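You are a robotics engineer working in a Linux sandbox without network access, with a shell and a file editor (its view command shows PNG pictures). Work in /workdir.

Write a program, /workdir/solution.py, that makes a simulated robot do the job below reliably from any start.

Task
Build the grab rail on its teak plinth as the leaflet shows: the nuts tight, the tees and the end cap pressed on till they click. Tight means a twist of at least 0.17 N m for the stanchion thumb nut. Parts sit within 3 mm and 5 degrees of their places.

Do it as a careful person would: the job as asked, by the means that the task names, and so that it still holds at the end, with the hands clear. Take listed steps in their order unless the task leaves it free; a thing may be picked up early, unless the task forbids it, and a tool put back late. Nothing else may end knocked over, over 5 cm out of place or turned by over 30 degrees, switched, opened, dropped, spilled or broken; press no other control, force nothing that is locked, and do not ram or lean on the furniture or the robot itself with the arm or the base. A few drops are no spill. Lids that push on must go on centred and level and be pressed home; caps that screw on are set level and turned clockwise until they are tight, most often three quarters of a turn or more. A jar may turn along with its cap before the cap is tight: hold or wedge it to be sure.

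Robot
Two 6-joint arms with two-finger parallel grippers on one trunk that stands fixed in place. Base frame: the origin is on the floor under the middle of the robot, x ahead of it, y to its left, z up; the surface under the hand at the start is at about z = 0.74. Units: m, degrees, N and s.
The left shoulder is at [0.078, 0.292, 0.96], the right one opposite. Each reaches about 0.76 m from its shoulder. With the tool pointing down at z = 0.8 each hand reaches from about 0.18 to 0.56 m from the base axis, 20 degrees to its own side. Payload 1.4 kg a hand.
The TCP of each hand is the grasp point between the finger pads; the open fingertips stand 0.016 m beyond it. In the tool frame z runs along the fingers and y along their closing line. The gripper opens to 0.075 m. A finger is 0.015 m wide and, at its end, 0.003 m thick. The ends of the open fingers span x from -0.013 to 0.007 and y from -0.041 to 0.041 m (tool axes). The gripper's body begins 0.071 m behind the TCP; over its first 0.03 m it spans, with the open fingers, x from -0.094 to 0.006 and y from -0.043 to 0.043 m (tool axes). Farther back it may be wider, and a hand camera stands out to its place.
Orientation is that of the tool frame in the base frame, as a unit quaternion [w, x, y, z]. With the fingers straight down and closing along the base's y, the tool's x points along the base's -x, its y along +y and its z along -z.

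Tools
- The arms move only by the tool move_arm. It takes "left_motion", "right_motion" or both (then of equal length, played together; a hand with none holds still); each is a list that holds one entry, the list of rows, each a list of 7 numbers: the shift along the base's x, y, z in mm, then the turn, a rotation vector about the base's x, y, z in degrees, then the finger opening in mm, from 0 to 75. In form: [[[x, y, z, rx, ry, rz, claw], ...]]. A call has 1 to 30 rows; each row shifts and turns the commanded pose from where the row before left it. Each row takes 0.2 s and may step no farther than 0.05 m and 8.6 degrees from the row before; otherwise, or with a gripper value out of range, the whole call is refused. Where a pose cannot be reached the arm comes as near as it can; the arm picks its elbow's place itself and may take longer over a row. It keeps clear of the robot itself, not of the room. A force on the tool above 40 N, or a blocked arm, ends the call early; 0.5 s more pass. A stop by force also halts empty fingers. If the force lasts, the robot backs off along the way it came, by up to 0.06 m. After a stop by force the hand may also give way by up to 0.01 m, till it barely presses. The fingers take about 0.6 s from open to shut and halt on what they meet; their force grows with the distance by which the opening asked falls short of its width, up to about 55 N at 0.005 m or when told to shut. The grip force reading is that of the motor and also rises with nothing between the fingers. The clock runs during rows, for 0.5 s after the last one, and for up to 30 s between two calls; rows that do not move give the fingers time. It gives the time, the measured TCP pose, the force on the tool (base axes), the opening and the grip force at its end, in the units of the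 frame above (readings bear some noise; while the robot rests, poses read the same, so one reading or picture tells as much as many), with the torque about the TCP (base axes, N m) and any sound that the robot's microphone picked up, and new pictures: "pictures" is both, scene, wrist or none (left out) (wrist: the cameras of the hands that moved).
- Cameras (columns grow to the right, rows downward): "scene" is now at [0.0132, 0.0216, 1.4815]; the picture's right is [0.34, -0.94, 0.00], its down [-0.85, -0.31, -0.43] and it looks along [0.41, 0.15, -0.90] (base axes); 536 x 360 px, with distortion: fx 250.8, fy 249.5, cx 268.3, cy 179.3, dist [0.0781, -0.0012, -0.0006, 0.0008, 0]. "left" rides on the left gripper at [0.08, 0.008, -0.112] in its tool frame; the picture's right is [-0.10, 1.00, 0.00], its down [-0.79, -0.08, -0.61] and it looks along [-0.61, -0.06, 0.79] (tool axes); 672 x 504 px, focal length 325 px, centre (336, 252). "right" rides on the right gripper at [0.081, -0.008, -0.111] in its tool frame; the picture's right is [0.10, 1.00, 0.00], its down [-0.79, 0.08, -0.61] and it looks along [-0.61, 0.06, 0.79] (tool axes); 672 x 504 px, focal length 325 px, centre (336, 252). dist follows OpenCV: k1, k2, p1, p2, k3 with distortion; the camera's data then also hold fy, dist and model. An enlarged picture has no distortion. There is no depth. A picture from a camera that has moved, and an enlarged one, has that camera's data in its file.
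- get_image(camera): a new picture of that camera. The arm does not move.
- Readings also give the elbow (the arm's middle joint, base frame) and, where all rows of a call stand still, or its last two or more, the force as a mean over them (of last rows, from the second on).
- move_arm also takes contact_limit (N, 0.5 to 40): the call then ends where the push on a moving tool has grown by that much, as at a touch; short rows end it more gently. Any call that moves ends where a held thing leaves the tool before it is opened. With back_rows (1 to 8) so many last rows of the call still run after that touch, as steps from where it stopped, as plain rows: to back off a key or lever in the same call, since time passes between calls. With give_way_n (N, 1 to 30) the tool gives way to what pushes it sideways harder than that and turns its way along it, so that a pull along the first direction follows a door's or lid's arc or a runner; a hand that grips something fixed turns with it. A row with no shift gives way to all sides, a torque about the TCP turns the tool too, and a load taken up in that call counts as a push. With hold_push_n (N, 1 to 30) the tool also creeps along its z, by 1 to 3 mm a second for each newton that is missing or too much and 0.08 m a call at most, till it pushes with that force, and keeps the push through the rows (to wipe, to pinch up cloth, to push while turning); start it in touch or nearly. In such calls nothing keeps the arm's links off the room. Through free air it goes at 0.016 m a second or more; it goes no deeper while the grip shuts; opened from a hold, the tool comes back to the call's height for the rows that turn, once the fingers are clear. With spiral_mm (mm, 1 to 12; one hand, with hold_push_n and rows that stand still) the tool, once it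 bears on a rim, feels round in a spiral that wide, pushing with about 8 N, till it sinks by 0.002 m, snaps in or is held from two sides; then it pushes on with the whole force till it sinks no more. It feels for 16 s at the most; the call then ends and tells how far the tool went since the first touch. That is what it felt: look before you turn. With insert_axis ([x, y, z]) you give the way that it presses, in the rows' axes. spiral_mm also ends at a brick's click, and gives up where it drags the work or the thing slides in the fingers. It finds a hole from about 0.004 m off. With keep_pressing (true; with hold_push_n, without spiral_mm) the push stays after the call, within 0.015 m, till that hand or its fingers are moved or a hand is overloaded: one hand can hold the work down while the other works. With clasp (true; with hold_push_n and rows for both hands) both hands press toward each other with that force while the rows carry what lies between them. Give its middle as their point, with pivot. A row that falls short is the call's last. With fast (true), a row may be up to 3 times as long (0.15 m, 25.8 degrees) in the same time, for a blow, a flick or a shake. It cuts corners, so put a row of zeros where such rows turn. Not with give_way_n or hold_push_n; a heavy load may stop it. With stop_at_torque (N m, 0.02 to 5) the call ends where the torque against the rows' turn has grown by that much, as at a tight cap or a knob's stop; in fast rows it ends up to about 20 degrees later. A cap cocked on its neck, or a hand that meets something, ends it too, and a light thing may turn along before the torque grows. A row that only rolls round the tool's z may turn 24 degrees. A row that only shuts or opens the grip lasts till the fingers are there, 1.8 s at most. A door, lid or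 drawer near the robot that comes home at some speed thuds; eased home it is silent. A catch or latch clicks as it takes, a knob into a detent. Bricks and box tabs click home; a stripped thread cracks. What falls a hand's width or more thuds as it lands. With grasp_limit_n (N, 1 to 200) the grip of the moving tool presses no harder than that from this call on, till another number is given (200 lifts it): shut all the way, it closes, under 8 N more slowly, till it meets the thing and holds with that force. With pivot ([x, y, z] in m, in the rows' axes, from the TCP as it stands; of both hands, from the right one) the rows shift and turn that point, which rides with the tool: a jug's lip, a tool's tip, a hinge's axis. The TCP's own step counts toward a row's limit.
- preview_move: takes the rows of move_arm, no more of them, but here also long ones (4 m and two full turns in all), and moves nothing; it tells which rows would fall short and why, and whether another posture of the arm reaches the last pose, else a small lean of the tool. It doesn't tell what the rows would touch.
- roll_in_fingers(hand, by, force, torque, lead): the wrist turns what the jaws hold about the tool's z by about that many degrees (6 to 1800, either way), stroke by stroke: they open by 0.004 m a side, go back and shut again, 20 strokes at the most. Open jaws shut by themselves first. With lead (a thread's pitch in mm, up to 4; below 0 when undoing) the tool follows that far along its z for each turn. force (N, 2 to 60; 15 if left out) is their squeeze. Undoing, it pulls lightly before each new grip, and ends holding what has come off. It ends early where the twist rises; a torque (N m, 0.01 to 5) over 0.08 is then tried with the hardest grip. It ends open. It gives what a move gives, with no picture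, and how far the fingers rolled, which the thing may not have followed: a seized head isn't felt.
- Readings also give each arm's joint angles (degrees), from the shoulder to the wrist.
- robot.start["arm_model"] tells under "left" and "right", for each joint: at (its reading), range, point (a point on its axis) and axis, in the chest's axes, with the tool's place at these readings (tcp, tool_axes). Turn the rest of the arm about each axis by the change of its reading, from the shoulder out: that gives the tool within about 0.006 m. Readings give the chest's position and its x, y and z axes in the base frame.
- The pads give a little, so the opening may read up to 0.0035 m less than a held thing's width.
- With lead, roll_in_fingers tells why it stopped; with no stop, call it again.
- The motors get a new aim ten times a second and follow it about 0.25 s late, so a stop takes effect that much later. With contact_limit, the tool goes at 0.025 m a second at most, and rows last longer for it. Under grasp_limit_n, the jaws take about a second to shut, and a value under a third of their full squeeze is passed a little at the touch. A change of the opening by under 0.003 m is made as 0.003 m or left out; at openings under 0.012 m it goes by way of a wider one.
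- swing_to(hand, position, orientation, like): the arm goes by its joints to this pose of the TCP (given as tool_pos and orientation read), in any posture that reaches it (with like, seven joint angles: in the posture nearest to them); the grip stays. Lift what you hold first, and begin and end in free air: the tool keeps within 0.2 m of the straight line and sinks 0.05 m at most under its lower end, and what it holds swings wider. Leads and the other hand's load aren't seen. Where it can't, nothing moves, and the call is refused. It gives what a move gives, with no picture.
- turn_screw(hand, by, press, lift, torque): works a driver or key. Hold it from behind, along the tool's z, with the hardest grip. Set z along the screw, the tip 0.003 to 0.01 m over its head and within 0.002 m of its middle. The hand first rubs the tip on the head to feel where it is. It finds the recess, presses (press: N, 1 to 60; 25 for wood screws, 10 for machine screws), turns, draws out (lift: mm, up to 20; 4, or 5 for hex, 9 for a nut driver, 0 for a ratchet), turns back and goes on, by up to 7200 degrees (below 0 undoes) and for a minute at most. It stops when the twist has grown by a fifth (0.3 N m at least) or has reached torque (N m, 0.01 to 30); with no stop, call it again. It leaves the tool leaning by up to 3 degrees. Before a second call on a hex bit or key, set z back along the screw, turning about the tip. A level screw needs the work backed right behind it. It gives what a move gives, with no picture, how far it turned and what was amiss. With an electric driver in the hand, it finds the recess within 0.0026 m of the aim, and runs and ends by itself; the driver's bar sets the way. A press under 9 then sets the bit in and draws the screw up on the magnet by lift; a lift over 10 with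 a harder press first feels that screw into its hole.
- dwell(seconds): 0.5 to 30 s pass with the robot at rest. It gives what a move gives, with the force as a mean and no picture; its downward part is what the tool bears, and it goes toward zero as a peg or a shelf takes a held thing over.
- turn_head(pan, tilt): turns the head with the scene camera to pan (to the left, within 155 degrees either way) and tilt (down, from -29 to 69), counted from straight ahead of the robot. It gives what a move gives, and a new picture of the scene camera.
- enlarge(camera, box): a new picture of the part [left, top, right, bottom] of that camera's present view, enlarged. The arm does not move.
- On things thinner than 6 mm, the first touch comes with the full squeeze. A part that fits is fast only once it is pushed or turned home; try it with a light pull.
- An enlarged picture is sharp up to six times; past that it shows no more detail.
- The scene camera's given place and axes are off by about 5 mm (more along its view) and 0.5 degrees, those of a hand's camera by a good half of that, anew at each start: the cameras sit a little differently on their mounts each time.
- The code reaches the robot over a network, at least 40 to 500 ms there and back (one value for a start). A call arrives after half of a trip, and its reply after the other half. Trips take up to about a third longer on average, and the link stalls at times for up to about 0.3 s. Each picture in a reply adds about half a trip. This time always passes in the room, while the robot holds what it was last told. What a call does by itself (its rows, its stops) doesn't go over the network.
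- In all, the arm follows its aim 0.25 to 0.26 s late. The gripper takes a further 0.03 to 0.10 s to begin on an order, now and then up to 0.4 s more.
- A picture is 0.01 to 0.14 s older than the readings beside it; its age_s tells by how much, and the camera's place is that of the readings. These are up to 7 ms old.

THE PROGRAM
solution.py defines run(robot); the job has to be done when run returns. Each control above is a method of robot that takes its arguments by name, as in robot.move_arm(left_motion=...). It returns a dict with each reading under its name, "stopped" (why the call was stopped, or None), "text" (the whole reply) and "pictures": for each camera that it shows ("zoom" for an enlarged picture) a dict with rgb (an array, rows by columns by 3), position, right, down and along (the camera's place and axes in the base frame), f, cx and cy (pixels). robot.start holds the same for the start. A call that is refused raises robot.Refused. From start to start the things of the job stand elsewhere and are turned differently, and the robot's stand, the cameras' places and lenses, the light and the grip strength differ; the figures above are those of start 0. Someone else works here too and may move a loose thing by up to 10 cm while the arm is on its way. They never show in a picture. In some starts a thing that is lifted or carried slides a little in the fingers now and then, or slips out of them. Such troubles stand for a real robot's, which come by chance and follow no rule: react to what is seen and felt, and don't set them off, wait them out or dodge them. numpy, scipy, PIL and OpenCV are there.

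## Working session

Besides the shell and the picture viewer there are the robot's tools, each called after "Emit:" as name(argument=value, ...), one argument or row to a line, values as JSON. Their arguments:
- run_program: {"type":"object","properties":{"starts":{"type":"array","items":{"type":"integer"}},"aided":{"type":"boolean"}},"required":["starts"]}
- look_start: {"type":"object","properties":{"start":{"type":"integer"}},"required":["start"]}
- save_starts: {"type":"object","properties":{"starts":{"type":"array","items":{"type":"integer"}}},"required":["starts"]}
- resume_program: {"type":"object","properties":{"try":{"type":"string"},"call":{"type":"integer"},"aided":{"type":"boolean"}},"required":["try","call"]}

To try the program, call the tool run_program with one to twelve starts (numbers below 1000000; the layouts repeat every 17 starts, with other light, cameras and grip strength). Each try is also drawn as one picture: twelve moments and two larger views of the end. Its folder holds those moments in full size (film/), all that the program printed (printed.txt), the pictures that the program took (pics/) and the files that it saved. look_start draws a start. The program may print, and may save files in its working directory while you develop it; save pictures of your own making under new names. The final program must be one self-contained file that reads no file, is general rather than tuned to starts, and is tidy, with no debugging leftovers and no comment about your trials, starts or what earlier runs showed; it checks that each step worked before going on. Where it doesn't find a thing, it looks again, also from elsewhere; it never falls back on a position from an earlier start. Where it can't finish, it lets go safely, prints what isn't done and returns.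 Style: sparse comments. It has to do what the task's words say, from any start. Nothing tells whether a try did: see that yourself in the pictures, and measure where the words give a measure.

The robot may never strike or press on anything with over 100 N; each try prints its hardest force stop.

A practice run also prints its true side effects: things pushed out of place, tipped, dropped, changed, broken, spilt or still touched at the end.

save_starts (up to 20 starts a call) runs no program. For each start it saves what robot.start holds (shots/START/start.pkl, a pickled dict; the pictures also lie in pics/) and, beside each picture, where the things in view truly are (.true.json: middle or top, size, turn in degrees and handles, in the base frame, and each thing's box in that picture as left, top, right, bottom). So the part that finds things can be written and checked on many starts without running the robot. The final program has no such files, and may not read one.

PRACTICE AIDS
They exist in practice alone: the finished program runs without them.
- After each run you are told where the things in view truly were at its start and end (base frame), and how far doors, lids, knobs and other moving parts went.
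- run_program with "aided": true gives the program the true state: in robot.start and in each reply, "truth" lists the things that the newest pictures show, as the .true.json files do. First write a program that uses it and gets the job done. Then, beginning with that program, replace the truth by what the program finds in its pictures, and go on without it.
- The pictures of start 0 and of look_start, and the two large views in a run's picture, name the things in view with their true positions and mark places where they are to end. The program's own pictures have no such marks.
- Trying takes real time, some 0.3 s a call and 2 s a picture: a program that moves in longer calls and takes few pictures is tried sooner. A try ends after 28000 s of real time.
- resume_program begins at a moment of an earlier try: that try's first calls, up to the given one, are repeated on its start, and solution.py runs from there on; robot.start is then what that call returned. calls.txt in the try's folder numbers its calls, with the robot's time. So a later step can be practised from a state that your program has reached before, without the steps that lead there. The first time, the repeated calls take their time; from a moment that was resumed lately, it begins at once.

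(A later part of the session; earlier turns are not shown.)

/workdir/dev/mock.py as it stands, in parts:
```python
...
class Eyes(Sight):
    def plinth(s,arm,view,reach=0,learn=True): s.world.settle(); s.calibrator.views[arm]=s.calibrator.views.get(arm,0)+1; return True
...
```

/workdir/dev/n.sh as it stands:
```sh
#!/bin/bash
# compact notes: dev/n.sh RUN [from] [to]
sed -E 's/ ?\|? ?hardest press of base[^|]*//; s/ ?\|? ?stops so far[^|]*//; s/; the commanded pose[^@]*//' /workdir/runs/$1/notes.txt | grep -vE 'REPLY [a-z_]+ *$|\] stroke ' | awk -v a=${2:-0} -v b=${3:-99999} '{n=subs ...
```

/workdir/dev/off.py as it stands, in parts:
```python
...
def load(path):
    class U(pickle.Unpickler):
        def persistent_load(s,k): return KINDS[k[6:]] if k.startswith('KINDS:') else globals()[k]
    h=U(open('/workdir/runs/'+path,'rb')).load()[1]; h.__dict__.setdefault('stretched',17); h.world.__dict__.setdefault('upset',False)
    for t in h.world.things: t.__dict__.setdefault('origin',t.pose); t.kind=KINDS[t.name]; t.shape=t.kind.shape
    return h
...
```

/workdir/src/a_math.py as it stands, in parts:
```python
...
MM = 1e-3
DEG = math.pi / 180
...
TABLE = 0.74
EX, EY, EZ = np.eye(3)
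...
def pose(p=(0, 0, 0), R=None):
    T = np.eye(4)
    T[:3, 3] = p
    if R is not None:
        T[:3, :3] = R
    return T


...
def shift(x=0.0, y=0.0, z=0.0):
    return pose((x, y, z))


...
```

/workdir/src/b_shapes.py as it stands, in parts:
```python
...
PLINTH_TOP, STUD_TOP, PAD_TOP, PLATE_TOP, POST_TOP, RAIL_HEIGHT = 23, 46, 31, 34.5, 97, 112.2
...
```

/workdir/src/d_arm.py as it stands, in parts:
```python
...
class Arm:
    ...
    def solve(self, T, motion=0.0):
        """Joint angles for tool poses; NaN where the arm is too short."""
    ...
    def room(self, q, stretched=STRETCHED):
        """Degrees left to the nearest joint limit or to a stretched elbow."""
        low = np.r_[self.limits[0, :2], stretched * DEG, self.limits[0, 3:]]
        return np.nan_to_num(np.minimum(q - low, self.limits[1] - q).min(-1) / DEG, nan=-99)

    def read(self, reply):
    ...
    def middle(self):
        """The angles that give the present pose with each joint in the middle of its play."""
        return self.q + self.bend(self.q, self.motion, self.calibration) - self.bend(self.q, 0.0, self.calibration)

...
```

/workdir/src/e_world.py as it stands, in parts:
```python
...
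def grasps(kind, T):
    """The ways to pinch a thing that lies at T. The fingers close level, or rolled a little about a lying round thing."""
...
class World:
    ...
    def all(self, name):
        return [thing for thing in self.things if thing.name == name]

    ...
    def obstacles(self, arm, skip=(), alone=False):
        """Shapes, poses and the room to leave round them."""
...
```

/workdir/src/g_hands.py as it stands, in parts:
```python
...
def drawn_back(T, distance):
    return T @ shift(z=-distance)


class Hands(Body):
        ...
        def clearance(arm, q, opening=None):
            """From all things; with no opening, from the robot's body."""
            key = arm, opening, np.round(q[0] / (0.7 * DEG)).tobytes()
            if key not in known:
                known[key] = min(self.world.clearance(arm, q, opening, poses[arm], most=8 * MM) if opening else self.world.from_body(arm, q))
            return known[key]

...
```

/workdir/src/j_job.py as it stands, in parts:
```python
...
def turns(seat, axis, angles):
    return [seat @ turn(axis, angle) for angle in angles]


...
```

```bash
cd /workdir && cat src/f_sight.py
```

```text
# ---------------------------------------------------------------- seeing with the hands

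def spread(shift_mm, height_mm, tilt_deg, turn_deg):
    return np.array([shift_mm * MM, shift_mm * MM, height_mm * MM, tilt_deg * DEG, tilt_deg * DEG, turn_deg * DEG])


def level_frame(T, shape):
    """A frame in a thing's middle with the base's axes."""
    return pose(apply(T, shape.middle))


def turned(T, shape, degrees):
    middle = level_frame(T, shape)
    return middle @ turn(EZ, degrees) @ inv(middle) @ T


def resting(kind, T):
    """The way of lying that is nearest to a pose, and the period of its turn."""
    return max(kind.rests, key=lambda rest: rest[0][2, :3] @ T[2, :3])


def laid(shape, rest, place, angles):
    """Poses of a thing that lies in a way with its middle over a place, turned by these angles."""
    return [pose(place) @ turn(EZ, angle) @ shift(*-apply(rest, shape.middle)[:2]) @ rest for angle in angles]


def lowest(shape, T):
    return apply(T, shape.points)[:, 2].min()


def settled(kind, T):
    """The pose into which a thing falls that is set down a little tipped."""
    rest = resting(kind, T)[0]
    R = rot(np.cross(T[:3, :3] @ rest[2, :3], EZ)) @ T[:3, :3]
    corner = min(kind.shape.points, key=lambda point: T[2, :3] @ point)
    return pose(apply(T, corner) - R @ corner, R) if T[2, :3] @ rest[2, :3] < 0.9999 else T


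def ringed(view, T):
    """Whether the top of a nut that seems to stand upright shows the ring of its collar."""
    rings = np.array([circle(radius, 14) for radius in np.arange(5.4, 10.3, 0.4)])
    grey = np.log(view.sample(view.project(apply(inv(view.pose) @ T, rings))).mean(-1) + 20)
    note('   ringed', '%.3f' % np.median(np.abs(np.diff(grey, 2, axis=0)).max(0)))
    return np.median(np.abs(np.diff(grey, 2, axis=0)).max(0)) > 0.17


def fullest(fits):
    """The fit with the most edge points found and the fewest missed; the first where they are about equal."""
    return max(fits, key=lambda fit: fit.count * (1.5 - 0.5 / max(fit.share, 0.1)) + (fit is fits[0]))


class Calibrator:
    """A Kalman filter over both arms' calibration and the plinth's place, fed with views of the plinth."""

    def __init__(self, arms):
        self.arms, self.views = arms, {arm: 0 for arm in arms}
        self.place = np.zeros(3)
        self.covariance = np.diag(np.r_[CALIBRATION_SPREAD, CALIBRATION_SPREAD, 0, 0, 0] ** 2)

    def forget_place(self, T, shift_mm, turn_deg):
        self.place = np.r_[T[:2, 3], heading(T[:3, 0]) * DEG]
        self.covariance[-3:], self.covariance[:, -3:] = 0, 0
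        self.loosen(shift_mm, turn_deg)

    def loosen(self, shift_mm, turn_deg):
        self.covariance[-3:, -3:] += np.diag(np.array([shift_mm * MM, shift_mm * MM, turn_deg * DEG]) ** 2)

    def update(self, arm, fit, fingers=False):
        """Takes in a view of the plinth, or of the hand's own fingers; gives their most likely pose in that camera."""
        size = len(CALIBRATION)
        own = np.r_[np.arange(size) + size * self.arms.index(arm), -3, -2, -1]
        prior = np.r_[self.arms[0].calibration, self.arms[1].calibration, self.place]

        def error(x):
            seen = inv(arm.camera_mount(x[:size])) if fingers else inv(arm.camera(x[:size])) @ pose((*x[-3:-1], TABLE), rot(EZ * x[-1]))
            E = inv(fit.seen) @ seen
            return np.r_[E[:3, 3], rotvec(E[:3, :3])]

        state = prior
        for _ in range(3 if self.views[arm] < 3 else 1):
            e = error(state[own])
            H = np.zeros((6, len(prior)))
            H[:, own] = np.array([(error(state[own] + d) - e) / 1e-5 for d in np.eye(len(own)) * 1e-5]).T
            joints = H[:, own[:6]]
            noise = fit.covariance + joints @ joints.T * (0.08 * DEG) ** 2 + np.diag(spread(0.4, 0.4, 0.12, 0.08) ** 2)
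            surprise = -e - H @ (prior - state)
            if self.views[arm] >= 3 and surprise @ np.linalg.solve(H @ self.covariance @ H.T + noise, surprise) > 30:
                self.loosen(50, 20)
                noise = 4 * noise
            total = H @ self.covariance @ H.T + noise
            gain = np.linalg.solve(total, H @ self.covariance).T
            state = prior + gain @ surprise
        self.covariance = self.covariance - gain @ H @ self.covariance
        self.arms[0].calibration, self.arms[1].calibration, self.place = state[:size], state[size:-3], state[-3:]
        self.views[arm] += not fingers
        return fit.seen @ twist(-fit.covariance @ np.linalg.solve(total, surprise))

    def plinth(self):
        return pose((*self.place[:2], TABLE), rot(EZ * self.place[2]))


class Sight:
    """Measures things in the hand cameras' pictures."""

    def __init__(self, body, world):
        self.body, self.world, self.calibrator = body, world, Calibrator(body.arms)

    def blockers(self, skip, closely=False):
        """What may hide a thing; closely, fingers hide no more than they surely do."""
        self.world.settle()
        found = [(thing.shape, thing.pose, (-0.5 if thing.name in ('plinth', 'rest') or thing.seat is not None else 1.5) * MM)
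                 for thing in self.world.things if thing not in skip]
        for arm in self.body.arms:
            found += [(shape, arm.tool() @ T, (0.5 if closely and shape is not PALM else 2) * MM)
                      for shape, T in hand_parts(arm, arm.width + 4 * closely)[:3]]
        return found + [(ROBOT_PLATE, FLAT, 5 * MM)]

    def fingers(self, arm, view):
        """Learns how the camera sits on the hand."""
        parts = [(shape, shift(y=side * arm.width / 2 * MM)) for shape, side in zip(FINGER_LOOKS, SIDES)]
        fit = fullest([Fit(view, arm.tool(), parts, spread(7, 7, 1.2, 1.2), reaches) for reaches in ((2.5, 1.5, 1), (8, 5, 2.5, 1.5, 1))])
        if fit.share > 0.5:
            self.calibrator.update(arm, fit, fingers=True)
            view.pose = arm.camera()
        note('   fingers', fit.share, arm.calibration[15:21] / UNITS)

    def plinth(self, arm, view, reach=25 * MM, learn=True):
        """Measures the plinth with all that is mounted on it, searching within reach if it is not where it was.

        Unless it is to learn from it, it only places the view by the plinth."""
        plinth, mounted = self.world.plinth, self.world.mounted()
        blockers, frame = self.blockers([plinth, *mounted]), self.calibrator.plinth()
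        parts = [(PLINTH, FLAT)] + [(thing.shape, thing.seat) for thing in mounted]
        rough = self.calibrator.views.get(arm, 0) < 3
        spreads = spread(15, 10, 3, 4) if rough else spread(6, 2.5, 0.6, 2)
        fit = None if rough else Fit(view, frame, parts, spreads, (5, 3, 1.5, 1), blockers)
        if rough or fit.share < 0.62:
            frame = slide(view, assembled(parts), [frame @ turn(EZ, a) for a in np.arange(-5, 6, 2.5)], reach, blockers)[0][1]
            other = Fit(view, frame, parts, spreads, (25, 16, 10, 6, 4, 2.5, 1.5, 1) if rough else (8, 4, 2.5, 1.5, 1), blockers)
            fit = other if rough or other.share > fit.share else fit
        if fit.share < (0.42 if fit.count > 120 else 0.5) or fit.count < 30:
            return False
        if not learn:
            view.pose = plinth.pose @ inv(fit.seen)
            return True
        seen = self.calibrator.update(arm, fit)
        view.pose = arm.camera()
        plinth.pose = view.pose @ seen
        self.world.settle()
        return True

    def locate(self, view, thing, shapes, poses, reach, spreads):
        """Searches for a thing in its looks within reach of these poses; gives the share of its outline that shows, and its pose."""
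        blockers, fits = self.blockers([thing]), []
        for shape in shapes:
            for _, T in slide(view, shape, poses, reach, blockers)[:2] + [(0, poses[0])]:
                frame = level_frame(T, shape)
                fit = Fit(view, frame, [(shape, inv(frame) @ T)], spreads, (3, 2, 1.2, 0.8, 0.5), blockers)
                fits.append((fit.share * (fit.count > 12), fit.pose @ inv(frame) @ T))
        return max(fits, key=lambda item: item[0])

    def loose(self, view, thing, reach, anyhow=False):
        """Measures a thing that lies about where it is thought to; anyhow, it may have been turned or tipped."""
        shape, now, floor = thing.shape, resting(thing.kind, thing.pose), self.world.floor(thing.middle)
        shapes = dict(nut=(NUT, PALE_NUT), tee=(TEE, THIN_TEE), tube=TUBE_LOOKS).get(thing.name, [shape])
        step, found = min(10, 2.5 * MM / shape.radius / DEG), []
        for rest, period in [now] + [way for way in self.world.ways(thing.kind) if anyhow and way is not now]:
            if found:
                poses = laid(shape, rest, (*thing.middle[:2], floor), np.arange(0, period + 1e-6, step))
            else:
                count = int(min(5 if not anyhow else 180 if shape.radius < SMALL else 20, period / 2) / step)
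                poses = [turned(thing.pose, shape, step * k) for k in sorted(range(-count, count + 1), key=abs)]
            share, T = self.locate(view, thing, shapes, poses, reach, spread(4, 1.5, 0.4, 6 if period else 1e-3))
            doubt = 0.04 * len(found[:1]) + 0.3 * (shape is NUT and T[2, 2] > 0.9 and self.world.upset and ringed(view, T))
            found.append((share - doubt, T))
        note('   ways', thing.name, [round(share, 2) for share, _ in found])
        share, T = max(found, key=lambda item: item[0])
        if share < max(0.38, 0 if anyhow else thing.share - 0.35):
            return False
        # What looks smaller than it is would seem to lie under the top.
        ray = apply(T, shape.middle) - view.pose[:3, 3]
        T = shift(*ray / ray[2] * max(0, floor - 1.3 * MM - lowest(shape, T))) @ T
        # The tube's ends hardly show from so near.
        thing.pose, thing.share = T @ shift(y=(inv(T) @ thing.pose)[1, 3] * (thing.name == 'tube')), share
        return True

    def seated(self, view, thing, offsets=((0, 0, 0),)):
        """Measures a mounted thing, trying these offsets (mm) from its seat; gives its pose on the plinth, or None."""
        shape, blockers, plinth = thing.shape, self.blockers([thing]), self.world.plinth.pose
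        fits = []
        for offset in offsets:
            T = plinth @ shift(*np.multiply(offset, MM)) @ thing.seat
            frame = level_frame(T, shape)
            fit = Fit(view, frame, [(shape, inv(frame) @ T)], spread(0.8, 2, 1, 1e-3 if thing.name == 'nut' else 3), (2.5, 1.5, 0.8, 0.4), blockers)
            fits.append((fit.share, fit.count, inv(plinth) @ fit.pose @ inv(frame) @ T))
        share, count, T = max(fits, key=lambda item: item[0])
        return T if share > 0.5 and count > 8 else None

    def held(self, arm, view):
        """Measures how a thing sits in the fingers, where it may have slid or turned. The tube only shows that from the side."""
        thing, tool = arm.load, arm.tool()
        if thing.name == 'tube':
            return True
        frame, blockers = tool @ shift(z=6 * MM), self.blockers([thing], thing.name in ('tee', 'cap'))
        part = [(thing.shape, inv(frame) @ tool @ thing.grip)]
        small = thing.shape.radius < 30 * MM
        spreads = np.array([3 * MM, 1.5 * MM, 1.5 * MM, 0.7 * DEG, (1 if small else 2.5) * DEG, (0.5 if small else 2) * DEG])
        fit = Fit(view, frame, part, spreads, (3, 1.5, 0.8, 0.4), blockers)
        # A post may hide it.
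        if len(fit.points) < 25:
            return True
        if (kept := fit.share) < thing.share - 0.06:
            slips = [shift(x * MM, 0, z * MM) @ turn(EY, tip) for x, z, tip in itertools.product((-5, 0, 5), (0, 5, 10), (0, -9, 9))]
            for slip in slips[::3] if small else slips:
                other = Fit(view, frame @ slip, part, spreads * (1, 1, 2, 1, 2, 2), (6, 4, 2.5, 1.5, 0.8, 0.4), blockers)
                fit = other if other.share > max(fit.share + 0.03, kept + 0.1) and other.count > 0.9 * fit.count else fit
                if fit.share > thing.share:
                    break
        if fit.share < 0.45 or fit.count < 8:
            return False
        thing.grip, thing.share = inv(tool) @ fit.pose @ part[0][1], fit.share
        self.world.settle()
        return True

    def watched(self, arm, view):
        """Measures the tip of the tube in one hand against the left tee, in an enlarged picture of the other.

        From above it tells how far to the side the tip is; from the side, how high and how far on."""
        tube, tee = arm.load, max(self.world.all('tee'), key=lambda tee: tee.pose[1, 3])
        fit = Fit(view, tee.pose, [(TEE, FLAT)], spread(0.7, 0.7, 0.3, 1.5), (3, 1.5, 0.8, 0.4), self.blockers([tee]))
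        if fit.share > 0.5:
            view.pose = shift(*gap(fit.pose, tee.pose)[:3]) @ view.pose
        frame, blockers = pose(apply(tube.pose, (0, -240 * MM, 0)), self.world.plinth.pose[:3, :3]), self.blockers([tube])
        seat, eye = inv(frame) @ tube.pose, apply(inv(frame), view.pose[:3, 3])

        def best(shape, starts, spreads):
            return fullest([Fit(view, start, [(shape, seat)], np.maximum(spreads, 0.01) * UNITS, (3, 1.5, 0.8, 0.4), blockers) for start in starts])

        if abs(eye[0]) < 0.5 * eye[2]:
            fit = best(TUBE, [frame @ shift(x * MM) for x in (0, -3, 3, -6, 6, -9, 9)], (3, 0, 1, 0, 0, 0.4))
        else:
            fit = best(TUBE, [frame], (0, 0, 3, 2, 0, 0))
            if fit.share < 0.62:
                tips = [shift(y=130 * MM) @ turn(EX, tip) @ shift(y=-130 * MM) for tip in np.arange(-12, 12.1, 1.5)]
                fit = best(TUBE, [frame @ tip for tip in tips], (0, 0, 3, 2, 0, 0))
            tip = best(TUBE_TIP, [fit.pose @ seat @ shift(y=y * MM) @ inv(seat) for y in sorted(range(-24, 25, 4), key=abs)], (0, 3, 1, 0, 0, 0))
            fit = best(TUBE, [tip.pose if tip.share > 0.4 else fit.pose], (0, 2, 2, 1, 0, 0))
        if fit.share < 0.42 or fit.count < 15:
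            return False
        tube.grip = inv(arm.tool()) @ fit.pose @ seat
        self.world.settle()
        return True

    def in_tees(self, view, tube):
        """Measures where the head of the tube lies that is in the tees."""
        share, T = self.locate(view, tube, [TUBE_HEAD], [turned(tube.pose, TUBE_HEAD, yaw) for yaw in (0, -3, 3)], 22 * MM, spread(4, 2.5, 0.4, 1))
        if share > 0.4:
            tube.pose, tube.seat = T, inv(self.world.plinth.pose) @ T
        return share > 0.4

    def grip_offset(self, view):
        """How far (mm) the leather's middle lies from that between the tees; None if its two ends do not show."""
        rail, along = inv(view.pose) @ self.world.plinth.pose @ shift(z=RAIL_HEIGHT * MM), np.arange(-92, 92.1, 0.25)
        toward = inv(rail)[:3, 3] * (1, 0, 1)
        lines = np.array([rot(EY * a * DEG) @ toward * 16 / norm(toward) + np.outer(along, EY) for a in range(-20, 21, 5)])
        red, green, _ = view.sample(view.project(apply(rail, lines * MM))).mean(0).T + 8
        warmth = np.log(red / green)
        leather, steel = np.median(warmth[np.abs(along) < 70]), np.median(warmth[np.abs(along) > 83])
        bare = along[(warmth < (leather + steel) / 2) & (np.abs(along) > 66)]
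        ends = np.array([bare[bare < 0].max(initial=-99), bare[bare > 0].min(initial=99)])
        note('grip ends', ends, '%.2f %.2f' % (leather, steel))
        return ends.mean() if leather > steel + 0.1 and abs(ends[1] - ends[0] - 152) < 4 else None
```

```bash
cd /workdir && W=330 dev/n.sh 076_start310 520 735 | grep -v "stroke\|press\|line_up" | cut -c1-330; cat dev/off.py | head -50
```

```text
[549 1061s] REPLY move_arm stopped in row 9 (left hand): the torque grew by the amount asked@ 
[555 1066s] nut seat [-49.2 -99.6  37. ]
[555 1066s] CHECKPOINT 10 555
[558 1101s] TROUBLE set_tee Failed no way to take the tee to its place @ set_tee>bring>fetch>plan 
[570 1124s] survey [('plinth', 303, 114, 766), ('leaflet', 609, 134, 872), ('tube', 399, 151, 763), ('grip', 456, 145, 769), ('rest', 458, 144, 755), ('tee', 521, 394, 755), ('tee', 366, -99, 755), ('cap', 483, -152, 753)] [128.9 497.6]
[573 1137s] ADOPT tee False
[575 1148s] TROUBLE set_tee Failed no way to take the tee to its place @ set_tee>bring>fetch>plan 
[586 1172s] survey [('plinth', 303, 114, 766), ('leaflet', 609, 134, 872), ('tube', 399, 152, 763), ('grip', 456, 145, 769), ('rest', 458, 144, 755), ('tee', 521, 394, 755), ('tee', 366, -101, 755), ('cap', 483, -152, 753)] [128.9 497.6]
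[589 1186s] ADOPT tee False
[591 1197s] TROUBLE set_tee Failed no way to take the tee to its place @ set_tee>bring>fetch>plan 
[602 1221s] survey [('plinth', 303, 114, 766), ('leaflet', 609, 134, 872), ('tube', 399, 151, 763), ('grip', 456, 145, 769), ('rest', 458, 144, 755), ('tee', 521, 394, 755), ('tee', 366, -100, 755), ('cap', 483, -152, 753)] [128.9 497.6]
[605 1235s] ADOPT tee False
[607 1247s] TROUBLE set_tee Failed no way to take the tee to its place @ set_tee>bring>fetch>plan 
[618 1272s] survey [('plinth', 303, 113, 766), ('leaflet', 609, 130, 872), ('tube', 399, 151, 763), ('grip', 456, 144, 769), ('rest', 458, 144, 755), ('tee', 521, 393, 755), ('tee', 366, -100, 755), ('cap', 489, -154, 753)] [128.9 496.6]
[621 1286s] ADOPT tee False
[629 1314s] pick tee [ 0.5 -1.3  0.9] [1.4 0.  1.3] [-15.4  70.5  45.6  68.6  86.   47.1]
[642 1343s] pick tee [-0.6  1.  -0.3] [-2.2 -2.1  2. ] [-12.5  26.9 132.9  -7.8  94.3   8.2]
[654 1366s] pick tee [-1.  -0.7  0.2] [0.4 0.  1.7] [-14.8  20.  133.6  28.4  89.9 -72.7]
[664 1377s] ENTRY tee 19.799999999999997 12.9 [1.1 0.4 2.5]
[668 1384s] REPLY move_arm heard: snap @ 
[671 1388s] CHECKPOINT 11 671
[673 1397s] REPLY move_arm right hand out of reach, approached as far as the arm can: row 13 (row 13: the arm would meet the robot's body; short by 0.005 m and 0.0 degrees) @ ['fetch', 'approach', 'travel', 'follow']
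[681 1417s] pick tee [-0.4 -0.8 -0.6] [-0.8  0.4  3.5] [  50.6   32.4  126.5   13.2  109.9 -109.4]
[694 1443s] pick tee [ 0.9 -0.3  0.7] [-0.2  0.6  1.4] [ 29.3  34.7 106.8  33.1  94.3  46.3]
[707 1456s] ENTRY tee 19.799999999999997 12.8 [ 0.1 -0.8  1.4]
[711 1463s] REPLY move_arm heard: snap @ 
[714 1467s] CHECKPOINT 12 714
[717 1476s] TROUBLE thread_tube Failed no way to take the tube to its place @ thread_tube>start_tube>bring>fetch>plan 
[728 1509s] survey [('plinth', 302, 114, 766), ('leaflet', 609, 134, 872), ('tube', 399, 151, 763), ('grip', 456, 145, 769), ('rest', 458, 144, 755), ('cap', 483, -152, 753)] [128.9 497.6]
[730 1521s] TROUBLE thread_tube Failed no way to take the tube to its place @ thread_tube>start_tube>bring>fetch>plan 
# offline world from a saved start
exec(open('/workdir/dev/v.py').read())
sys.path.insert(0,'/workdir/dev'); from lay import things as lay_things
_h=open('/workdir/dev/harness.py').read(); exec(_h[_h.index('NAMES='):_h.index('class Spy')])
def note(*a): pass
def lag_log(*a): pass
class Dummy:
    def __init__(s,st): s.start=st
def offline(s):
    st=pickle.load(open(f'/workdir/shots/{s}/start.pkl','rb')); h=Hands(Dummy(st))
    T={}
    for k in (s,s+17):
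        for t in lay_things(k): T[t['name'],tuple(np.round(t['centre'],2))]=t
    h.world.things=[Thing(NAMES[t['name']],truth_pose(t)) for t in T.values() if t['name'] in NAMES]
    for t in T.values():
        if t['name'].startswith(('teal','blue')):
            c=np.array(t['centre'])[:2]-(.085*t['name'].startswith('blue'),0); h.world.corner=c-(.07,-.813)
            h.world.clutter=[Shape([Solid(box((c[0]/MM-35,c[0]/MM+205),(c[1]/MM-88,c[1]/MM+88),(740,778)))])]
    if not h.world.all('rest'): h.world.things.append(Thing('rest',h.world.all('grip')[0].pose@shift(-.029,0,-.029)))
    if not h.world.all('leaflet'): h.world.things.append(Thing('leaflet',h.world.all('rest')[0].pose@shift(.2,.04,0)))
    for a in h.arms: a.q=PARK.copy(); a.aim=PARK.copy(); a.width=75
    return h
def mount(h,names):
    for name,z in (('pad',23),('stanchion',31),('tee',RAIL_HEIGHT)):
        if name in names:
            h.world.things=[t for t in h.world.things if t.name!=name]
            for side in SIDES:
                t=Thing(name,FLAT); t.seat=shift(0,side*.1,z*MM); h.world.things.append(t)
    h.world.settle()
def load(path):
    class U(pickle.Unpickler):
        def persistent_load(s,k): return KINDS[k[6:]] if k.startswith('KINDS:') else globals()[k]
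    h=U(open('/workdir/runs/'+path,'rb')).load()[1]; h.__dict__.setdefault('stretched',17); h.world.__dict__.setdefault('upset',False)
    for t in h.world.things: t.__dict__.setdefault('origin',t.pose); t.kind=KINDS[t.name]; t.shape=t.kind.shape
    return h
def built(s,names=('pad','stanchion','tee')):
    h=offline(s); h.__class__=Job; w=h.world
    if w.plinth.pose[0,3]<.29:
        dx=min(.298,w.all('rest')[0].pose[0,3]-.052-.072+.03)-w.plinth.pose[0,3]; w.plinth.pose=pose((w.plinth.pose[0,3]+dx,w.plinth.pose[1,3],TABLE))
        for n in('rest','tube','grip'): w.all(n)[0].pose[0,3]+=.02
    w.all('leaflet')[0].pose=pose((w.corner[0]+.47,w.plinth.pose[1,3]+.0,TABLE))
    w.things=[t for t in w.things if t.name!='nut']
    mount(h,names); return h
def replay(h,run,pic):
    """Puts the arm where a saved picture was taken; gives its view."""
    j=json.load(open(f'/workdir/runs/{run}/pics/{pic}.json')); j['rgb']=np.array(Image.open(f'/workdir/runs/{run}/pics/{pic}.png').convert('RGB')); v=View(j)
    a=h.left if 'left' in pic else h.right; c=a.calibration; a.calibration=c*0; a.q=a.solve(v.pose@inv(a.mount)); a.calibration=c; a.motion=np.zeros(6); v.pose=a.camera(); return a,v
def pic_of(run,call):
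    calls=[l.split() for l in open(f'/workdir/runs/{run}/calls.txt')]; calls=[int(c[0]) for c in calls if len(c)>3 and c[3] in('get_image','enlarge','turn_head')]
    files=sorted((f.split('/')[-1][:-4] for f in glob.glob(f'/workdir/runs/{run}/pics/*.png')),key=lambda f:int(f.split('_')[0]))
```

```bash
cd /workdir && cat dev/mk.sh; cat dev/mock.py; nproc; W=330 dev/n.sh 076_start310 730 760 | cut -c1-260; grep -h survey runs/076_start310/notes.txt | head -3 | cut -c1-420
```

```text
#!/bin/bash
cd /workdir; export OMP_NUM_THREADS=1; (python3 dev/mock.py "$@" 0 1 2 3 4 5 6 7 8 > /tmp/m1.txt 2>&1 & python3 dev/mock.py "$@" 9 10 11 12 13 14 15 16 > /tmp/m2.txt 2>&1; wait); cat /tmp/m1.txt /tmp/m2.txt | grep -v 'is built' | sed -E 's/RELAY //g; s/\. +/ /g; s/\.\]/]/g; s/ corner.*//' | paste -sd' ' | sed 's/LAYOUT/\n/g' | cut -c1-${W:-260}
# offline planning test of the whole job: python3 dev/mock.py [-v] [-r seed] layouts...
exec(open('/workdir/dev/off.py').read())
import traceback
VERB='-v' in sys.argv
DEAD_BAND=DEAD_BAND*1e-3; KINDS['tube'].weight=0
LOG=[]
def note(*a):
    if a[0] in('retake','window'): LOG.append(a[0]+' '+' '.join(str(np.round(x,1)) if isinstance(x,np.ndarray) else str(x) for x in a[1:]))
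def note_trouble(h,step,e):
    tb=traceback.extract_tb(e.__traceback__)
    print('   TROUBLE',step.__name__,type(e).__name__,e,'@','>'.join(f.name for f in tb[1:]),tb[-1].lineno,flush=True); globals()['TB']=e.__traceback__
def checkpoint(h,k): pass
def nut_truth(n): pass
class Eyes(Sight):
    def plinth(s,arm,view,reach=0,learn=True): s.world.settle(); s.calibrator.views[arm]=s.calibrator.views.get(arm,0)+1; return True
    def loose(s,*a,**k): return True
    def fingers(s,*a): pass
    def seated(s,view,thing,*a): return thing.seat
    def held(s,*a): s.world.settle(); return True
    def watched(s,*a): s.world.settle(); return True
    def in_tees(s,*a): return True
    def grip_offset(s,v): s.n=getattr(s,'n',0)+1; return -2.5 if s.n==1 else 0
class Mock(Job):
    rows_n=0; low=(99,)
    def play(s,aims,**o):
        for arm,rows in aims.items():
            if arm.room(rows[:,:6]).min()<-1: print('   LIMIT',arm.name,traceback.extract_stack()[-3].name,traceback.extract_stack()[-2].name)
            arm.q=rows[-1,:6].copy(); arm.aim=arm.q.copy(); arm.in_step=True
            if rows.shape[1]>6: arm.claw=rows[-1,6]
            if arm.claw>0: arm.width=arm.claw
            if arm.q[2]<EASY*DEG:
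                tag='RELAY LOW '+'>'.join(f.name for f in traceback.extract_stack()[5:-1] if f.name not in('follow','attempt'))[:50]+' '+(arm.load.name if arm.load else '')+' %.0f'%(arm.q[2]/DEG)
                if not LOG or LOG[-1].split()[2].split('>')[:2]!=tag.split()[2].split('>')[:2]: LOG.append(tag)
        s.rows_n+=max(map(len,aims.values()))+3
    def regain_step(s,arm): arm.in_step=True
    def look(s,*a): return type('V',(),dict(pose=FLAT))()
    def set_claw(s,arm,opening,squeeze=200):
        arm.claw=opening; f=sys._getframe(1).f_locals
        arm.width=opening or (f['best'].width if 'best' in f else f['grasp'].width if 'grasp' in f else 6)
    def survey(s):
        for a in s.arms: s.park(a)
        s.plinth_from_head=s.world.plinth.middle
    def inspect(s): s.park(s.right)
    def press(s,*a):
        for arm,(T,F) in a[0].items(): assert not np.isnan(s.strain(arm,T,F)).any()
        s.heard="snap"
    def pick(s,arm,thing,grasp):
        T=thing.pose@grasp.tool
        LOG.append('pick %s %s lean %.0f q %s'%(thing.name,arm.name,math.degrees(math.acos(min(1,-T[2,2]))),np.round(arm.solve(T)/DEG)))
        super().pick(arm,thing,grasp)
    def put_down(s,arm,place):
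        LOG.append('RELAY %s %s'%(arm.load.name,np.round(place[:3,3]/MM))); super().put_down(arm,place)
    def screw(s,nut):
        arm,pitch,first,last=s.stroke_window(nut); note('window',arm.name,pitch,first-last)
        s.park(s.other(arm)); arm.claw=36
        s.travel(arm,arm.solve(shift(z=25*MM)@s.nut_tool(nut,first,pitch))); s.run_up(arm,shift(z=14*MM)@s.nut_tool(nut,first,pitch),-EZ)
        nut.seat=shift(*nut.seat[:2,3],PLATE_TOP*MM); s.advance(arm,s.nut_tool(nut,last,pitch)); s.withdraw(arm); s.rows_n+=600*90/(first-last)
    def shove(s,y): return super().shove(max(y,TUBE_HOME))
    def leave_tube(s): LOG.append('RELAY let go at %.0f'%s.tube_place()); super().leave_tube()
    def start_tube(s): super().start_tube(); LOG.append('RELAY tube y %.0f x %.1f q6 %.0f room %.0f'%(inv(s.left.load.grip)[1,3]/MM,s.left.load.grip[0,1],s.left.q[5]/DEG,s.left.room(s.left.q)))
    def drag(s,goals):
        w=s.world; super().drag(goals)
        push=apply(goals[0],PLINTH.points)[:,0].max()-apply(w.one('rest').pose,REST.points)[:,0].min()
        for n in('rest','tube','grip'): w.one(n).pose[0,3]+=max(0,push)
    def attempt(s,step,*what,tries=6): return super().attempt(step,*what,tries=1)
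    def give_up(s): s.failed=True
def mock(k,seed=0):
    h=offline(k); h.__class__=Mock; h.sight.__class__=Eyes; w=h.world; R=np.random.default_rng(seed*100+k)
    things,w.corner,cl=pickle.load(open(f'/workdir/worlds/{k}.pkl','rb')); w.things=[Thing(*t) for t in things]; w.clutter=[Shape([Solid(c)]) for c in cl]
    for a in h.arms:
        a.calibration[:]=0
        if seed: a.calibration[:6]=R.normal(size=6)*1.6*DEG
    return h
if __name__=='__main__':
    args=[a for a in sys.argv[1:] if a!='-v']; seed=first=0
    while args and args[0][0]=='-':
        if args[0]=='-r': seed=int(args[1])
        if args[0]=='-f': first=int(args[1])
        args=args[2:]
    for k in map(int,args or range(17)):
        h=mock(k,seed); LOG.clear(); t=time.process_time(); w=h.world
        print('LAYOUT',k,np.round(w.plinth.pose[:2,3]/MM),'corner',np.round(w.corner/MM),{n:len(w.all(n)) for n,l in LOOKS.items() if len(w.all(n))!=l[0]} or '',flush=True)
        h.build(first)
        print('   cpu %.0f s, %.0f s of rows;'%(time.process_time()-t,h.rows_n*.2),'; '.join(l for l in LOG if VERB or l.startswith('RELAY')).replace('; ','\n      ' if VERB else '; '),flush=True)
2
[730 1521s] TROUBLE thread_tube Failed no way to take the tube to its place @ thread_tube>start_tube>bring>fetch>plan 
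[741 1554s] survey [('plinth', 302, 114, 766), ('leaflet', 609, 134, 872), ('tube', 399, 151, 763), ('grip', 456, 145, 769), ('rest', 458, 144, 755), ('cap', 483, -152, 753)] [128.9 497.6]
[746 1575s] pick tube [0.2 1.3 0.1] [-1.  -0.2  1.3] [ 29.4  42.4  97.5  43.8  93.8 -60.4]
[12 15s] survey [('plinth', 237, 113, 766), ('leaflet', 607, 134, 872), ('tube', 395, 152, 763), ('grip', 452, 144, 769), ('rest', 424, 144, 756), ('pad', 240, -84, 744), ('pad', 241, 309, 744), ('stanchion', 212, -160, 773), ('stanchion', 267, 408, 773), ('nut', 447, 284, 747), ('nut', 470, -61, 747), ('nut', 392, 343, 747), ('nut', 437, -178, 747), ('tee', 520, 394, 755), ('tee', 364, -101, 755), ('cap', 487, -154,
[46 74s] survey [('plinth', 237, 113, 766), ('leaflet', 607, 133, 872), ('tube', 395, 152, 763), ('grip', 452, 144, 769), ('rest', 424, 144, 756), ('pad', 240, -84, 744), ('pad', 241, 309, 744), ('stanchion', 212, -160, 773), ('stanchion', 267, 408, 773), ('nut', 447, 284, 747), ('nut', 470, -61, 747), ('nut', 392, 343, 747), ('nut', 437, -178, 747), ('tee', 520, 394, 755), ('tee', 364, -100, 755), ('cap', 487, -154,
[83 148s] survey [('plinth', 303, 113, 765), ('leaflet', 609, 134, 872), ('tube', 399, 152, 763), ('grip', 456, 145, 769), ('rest', 459, 144, 755), ('pad', 241, -84, 744), ('pad', 242, 309, 744), ('stanchion', 214, -160, 773), ('stanchion', 269, 408, 773), ('nut', 449, 284, 747), ('nut', 394, 344, 747), ('nut', 472, -61, 747), ('nut', 438, -178, 747), ('tee', 521, 394, 755), ('tee', 366, -101, 755), ('cap', 488, -154
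```

```bash
cd /workdir && cat > dev/p1.py <<'E'
exec(open('/workdir/dev/off.py').read())
np.set_printoptions(precision=1,suppress=True,linewidth=200)
h=load('076_start310/ck_10.pkl'); w=h.world
print([(t.name,(t.middle/MM).round()) for t in w.things if t.seat is None], w.skew/MM, w.corner/MM)
print('cal',[a.calibration[:6]/DEG for a in h.arms])
seat=shift(0,.1,RAIL_HEIGHT*MM); seats=turns(seat,EZ,(0,180))
thing=max([t for t in w.all('tee')],key=lambda t:t.middle[1]); print(thing.pose)
drop=POST_TOP+35-RAIL_HEIGHT
places=[(w.plinth.pose@s,0) for s in seats]
# all grasps at the final place
for arm in h.arms:
    obs=w.obstacles(arm,[thing],alone=True)
    for P,_ in places:
        up=shift(.3,0,TABLE+.035)
        for g in grasps(thing.kind,up):
            T=P@g.tool
            lean=math.degrees(math.acos(-T[2,2]))
            if lean>25: continue
            q=arm.solve(np.stack([shift(z=4*MM)@T,drawn_back(T,30*MM),shift(z=(drop+20)*MM)@T]))
            r=arm.room(q).min()
            if r>0: print(arm.name,'lean %.0f'%lean,'x',T[:3,0],'room %.1f'%r,q[0]/DEG,'clear',w.clearance(arm,q,48,obs,most=20*MM)/MM)
E
python3 dev/p1.py
```

```text
[('plinth', array([304., 115., 766.])), ('leaflet', array([613., 134., 872.])), ('tube', array([403., 152., 763.])), ('grip', array([460., 145., 769.])), ('rest', array([462., 145., 755.])), ('tee', array([525., 395., 755.])), ('tee', array([ 370., -100.,  755.])), ('cap', array([ 492., -153.,  753.]))] [3.9 0.8 0. ] [132.8 498.4]
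cal [array([ 1. , -0.9,  1.2, -2. ,  0.4, -0.7]), array([-1.2,  0.6, -0.7,  1.8, -1.1,  1.8])]
[[-0.   0.9 -0.5  0.5]
 [-0.  -0.5 -0.9  0.4]
 [-1.  -0.   0.   0.8]
 [ 0.   0.   0.   1. ]]
left lean 25 x [-0.9 -0.   0.4] room 6.6 [12.3 34.9 96.9 74.4 82.8 14. ] clear [15.2 20.  20. ]
left lean 20 x [-0.9 -0.   0.3] room 11.4 [ 12.8  30.4 101.4  69.4  83.8  15. ] clear [14.9 20.  20. ]
left lean 15 x [-1.  -0.   0.3] room 16.1 [ 13.4  25.8 105.9  64.5  84.9  16. ] clear [14.7 20.  20. ]
left lean 10 x [-1.  -0.   0.2] room 20.8 [ 14.1  21.4 110.5  59.5  86.2  17. ] clear [14.6 20.  20. ]
left lean 5 x [-1.  -0.   0.1] room 25.6 [ 14.8  16.9 115.1  54.3  87.5  17.9] clear [14.6 20.  20. ]
left lean 0 x [-1. -0. -0.] room 30.4 [ 15.6  12.5 119.6  49.3  89.   18.9] clear [14.7 20.  20. ]
left lean 5 x [-1.  -0.  -0.1] room 35.2 [ 16.6   8.2 124.2  44.3  90.6  19.8] clear [14.6 20.  20. ]
left lean 10 x [-1.  -0.  -0.2] room 39.9 [ 17.6   4.  128.7  39.3  92.5  20.7] clear [14.3 20.  20. ]
left lean 15 x [-1.  -0.  -0.3] room 41.8 [ 18.8  -0.2 133.2  34.2  94.4  21.5] clear [13.8 20.  20. ]
left lean 20 x [-0.9 -0.  -0.3] room 37.3 [ 20.2  -4.2 137.7  29.2  96.6  22.3] clear [13.4 20.  20. ]
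left lean 25 x [-0.9 -0.   0.4] room 6.6 [12.3 34.9 96.9 74.4 82.8 14. ] clear [15.2 20.  20. ]
left lean 20 x [-0.9 -0.   0.3] room 11.4 [ 12.8  30.4 101.4  69.4  83.8  15. ] clear [14.9 20.  20. ]
left lean 15 x [-1.  -0.   0.3] room 16.1 [ 13.4  25.8 105.9  64.5  84.9  16. ] clear [14.7 20.  20. ]
left lean 10 x [-1.  -0.   0.2] room 20.8 [ 14.1  21.4 110.5  59.5  86.2  17. ] clear [14.6 20.  20. ]
left lean 5 x [-1.  -0.   0.1] room 25.6 [ 14.8  16.9 115.1  54.3  87.5  17.9] clear [14.6 20.  20. ]
left lean 0 x [-1. -0. -0.] room 30.4 [ 15.6  12.5 119.6  49.3  89.   18.9] clear [14.7 20.  20. ]
left lean 5 x [-1.  -0.  -0.1] room 35.2 [ 16.6   8.2 124.2  44.3  90.6  19.8] clear [14.6 20.  20. ]
left lean 10 x [-1.  -0.  -0.2] room 39.9 [ 17.6   4.  128.7  39.3  92.5  20.7] clear [14.3 20.  20. ]
left lean 15 x [-1.  -0.  -0.3] room 41.8 [ 18.8  -0.2 133.2  34.2  94.4  21.5] clear [13.8 20.  20. ]
left lean 20 x [-0.9 -0.  -0.3] room 37.3 [ 20.2  -4.2 137.7  29.2  96.6  22.3] clear [13.4 20.  20. ]
```

```bash
cd /workdir && cat > dev/p1.py <<'E'
exec(open('/workdir/dev/off.py').read())
np.set_printoptions(precision=1,suppress=True,linewidth=200)
h=load('076_start310/ck_10.pkl'); w=h.world
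thing=max([t for t in w.all('tee')],key=lambda t:t.middle[1])
for arm in h.arms:
    obs=w.obstacles(arm,[thing],alone=True)
    for g in grasps(thing.kind,thing.pose):
        T=thing.pose@g.tool
        lean=math.degrees(math.acos(-T[2,2]))
        q=arm.solve(np.stack([shift(z=4*MM)@T,drawn_back(T,g.over+14*MM),shift(z=22*MM)@T]))
        r=arm.room(q).min()
        if r>-3:
            c=[(w.clearance(arm,q,g.opening,[o],most=20*MM).min()/MM,k) for k,o in enumerate(obs)]
            print(arm.name,g.width,'lean %.0f'%lean,'x',T[:3,0],'room %.1f'%r,q[0]/DEG,'clear',min(c))
print([ (k,o[0].low/MM) for k,o in enumerate(obs)][:3],[t.name for t in w.things])
E
python3 dev/p1.py
```

```text
left 40 lean 40 x [0.4 0.7 0.6] room 0.7 [   4.8   50.3  105.1    7.9  126.1 -117.3] clear (np.float64(-24.075449411260102), 4)
left 40 lean 35 x [0.4 0.7 0.6] room 0.8 [   3.5   49.1  103.5   12.9  121.3 -117.2] clear (np.float64(-23.08599321634581), 4)
left 40 lean 30 x [0.4 0.8 0.5] room 0.6 [   2.1   48.2  101.5   17.8  116.5 -117.4] clear (np.float64(-21.87762400745886), 4)
left 40 lean 25 x [0.4 0.8 0.4] room 0.1 [   0.7   47.7   99.1   22.6  111.8 -117.9] clear (np.float64(-21.34875930023889), 4)
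left 40 lean 20 x [0.4 0.8 0.3] room -0.6 [  -0.8   47.6   96.3   27.5  107.1 -118.6] clear (np.float64(-20.88686316458376), 4)
left 40 lean 15 x [0.5 0.9 0.3] room -1.5 [  -2.4   48.    93.2   32.5  102.6 -119.5] clear (np.float64(-20.371008937840223), 4)
left 40 lean 10 x [0.5 0.9 0.2] room -2.7 [  -4.    48.8   89.6   37.6   98.1 -120.7] clear (np.float64(-19.617575543066526), 4)
left 40 lean 5 x [-0.5 -0.9  0.1] room 11.8 [-16.3  68.8  48.2  67.6  86.   47.3] clear (np.float64(3.4491334664362245), 4)
left 40 lean 0 x [-0.5 -0.9 -0. ] room 20.8 [-15.   63.8  57.2  60.1  89.6  48.7] clear (np.float64(-0.7754614352413671), 4)
left 40 lean 5 x [-0.5 -0.9 -0.1] room 28.0 [-13.7  59.7  64.7  53.4  93.4  49.9] clear (np.float64(-8.774377767853828), 4)
left 40 lean 10 x [-0.5 -0.9 -0.2] room 34.4 [-12.4  56.2  71.2  47.3  97.4  50.9] clear (np.float64(-11.48634278097104), 4)
left 40 lean 15 x [-0.5 -0.9 -0.3] room 40.2 [-10.9  53.2  76.9  41.5 101.4  51.8] clear (np.float64(-16.27505160953479), 4)
left 40 lean 20 x [-0.4 -0.8 -0.3] room 45.7 [ -9.4  50.7  82.1  36.  105.6  52.6] clear (np.float64(-21.877886880215918), 4)
left 40 lean 25 x [-0.4 -0.8 -0.4] room 50.9 [ -7.9  48.7  86.8  30.6 109.9  53.2] clear (np.float64(-20.393446657491534), 4)
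left 40 lean 30 x [-0.4 -0.8 -0.5] room 55.8 [ -6.3  47.1  91.   25.2 114.4  53.6] clear (np.float64(-20.006727669798614), 4)
left 40 lean 35 x [-0.4 -0.7 -0.6] room 57.9 [ -4.7  46.   95.   19.8 118.9  53.7] clear (np.float64(-20.623190665344787), 4)
left 40 lean 40 x [-0.4 -0.7 -0.6] room 52.9 [ -3.1  45.3  98.5  14.3 123.5  53.6] clear (np.float64(-20.706006743987682), 4)
left 40 lean 44 x [-0.3 -0.6 -0.7] room 48.7 [ -1.8  45.  101.1   9.8 127.2  53.3] clear (np.float64(-20.971031567375558), 4)
left 40 lean 47 x [-0.3 -0.6 -0.7] room 45.6 [ -0.9  45.  103.    6.3 129.9  53. ] clear (np.float64(-22.193808163319318), 4)
left 40 lean 50 x [-0.3 -0.6 -0.8] room 42.4 [  0.   45.2 104.7   2.6 132.7  52.4] clear (np.float64(-22.862761247295296), 4)
left 40 lean 52 x [-0.3 -0.5 -0.8] room 40.2 [  0.6  45.4 105.8   0.1 134.6  52. ] clear (np.float64(-23.41488337710806), 4)
left 40 lean 54 x [-0.3 -0.5 -0.8] room 38.0 [  1.2  45.7 106.9  -2.6 136.4  51.4] clear (np.float64(-23.836822933261786), 4)
left 40 lean 56 x [-0.3 -0.5 -0.8] room 36.3 [  1.6  46.  107.6  -4.6 137.8  50.9] clear (np.float64(-24.049707042368688), 4)
left 50 lean 5 x [-0.9  0.5  0.1] room 0.4 [ -8.4  75.4  34.9  75.   92.4 -34.6] clear (np.float64(-51.743621317584264), 4)
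left 50 lean 0 x [-0.9  0.5 -0. ] room 16.7 [ -9.3  67.6  49.5  64.   89.6 -35.6] clear (np.float64(-47.51403085348476), 4)
left 50 lean 5 x [-0.9  0.5 -0.1] room 26.5 [-10.4  62.1  59.9  55.1  86.5 -36.5] clear (np.float64(-41.23593172797268), 4)
left 50 lean 10 x [-0.9  0.5 -0.2] room 35.0 [-11.4  57.6  68.4  47.1  83.4 -37.3] clear (np.float64(-36.25075816813977), 4)
left 50 lean 15 x [-0.9  0.5 -0.3] room 42.7 [-12.6  53.8  75.8  39.6  80.1 -37.9] clear (np.float64(-29.652990708264095), 4)
left 50 lean 20 x [-0.8  0.4 -0.3] room 50.0 [-13.8  50.6  82.5  32.4  76.7 -38.3] clear (np.float64(-23.661228238541604), 4)
left 50 lean 25 x [-0.8  0.4 -0.4] room 57.1 [-15.   48.   88.5  25.3  73.1 -38.6] clear (np.float64(-15.87259254572703), 4)
left 50 lean 30 x [-0.8  0.4 -0.5] room 64.0 [-16.3  45.9  94.   18.1  69.5 -38.6] clear (np.float64(-9.314226044271809), 4)
left 50 lean 35 x [-0.7  0.4 -0.6] room 62.4 [-17.7  44.4  99.   10.9  65.8 -38.3] clear (np.float64(-0.9326437206675139), 4)
left 50 lean 40 x [-0.7  0.4 -0.6] room 58.0 [-19.   43.3 103.7   3.5  62.  -37.8] clear (np.float64(0.4062821580808288), 4)
left 50 lean 44 x [-0.6  0.3 -0.7] room 54.4 [-20.1  42.9 107.1  -2.6  59.  -37.1] clear (np.float64(1.0288801944282142), 4)
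left 50 lean 47 x [-0.6  0.3 -0.7] room 51.6 [-20.9  42.9 109.4  -7.3  56.7 -36.4] clear (np.float64(1.6001005240711632), 4)
left 50 lean 50 x [-0.6  0.3 -0.8] room 48.8 [-21.7  43.1 111.6 -12.2  54.4 -35.6] clear (np.float64(2.366744903668458), 4)
left 50 lean 52 x [-0.5  0.3 -0.8] room 46.8 [-22.2  43.3 113.  -15.5  52.9 -34.9] clear (np.float64(2.5540027807350403), 4)
left 50 lean 54 x [-0.5  0.3 -0.8] room 44.8 [-22.7  43.7 114.4 -19.   51.4 -34.2] clear (np.float64(2.746833726322681), 4)
left 50 lean 56 x [-0.5  0.3 -0.8] room 43.3 [-23.1  44.  115.3 -21.6  50.3 -33.6] clear (np.float64(0.36864643976231276), 0)
[(0, array([ -70., -408.,  870.])), (1, array([-100.,  -45.,  893.])), (2, array([ -25.,   25., -740.]))] ['plinth', 'leaflet', 'tube', 'grip', 'rest', 'pad', 'pad', 'stanchion', 'stanchion', 'nut', 'nut', 'nut', 'nut', 'tee', 'tee', 'cap']
```

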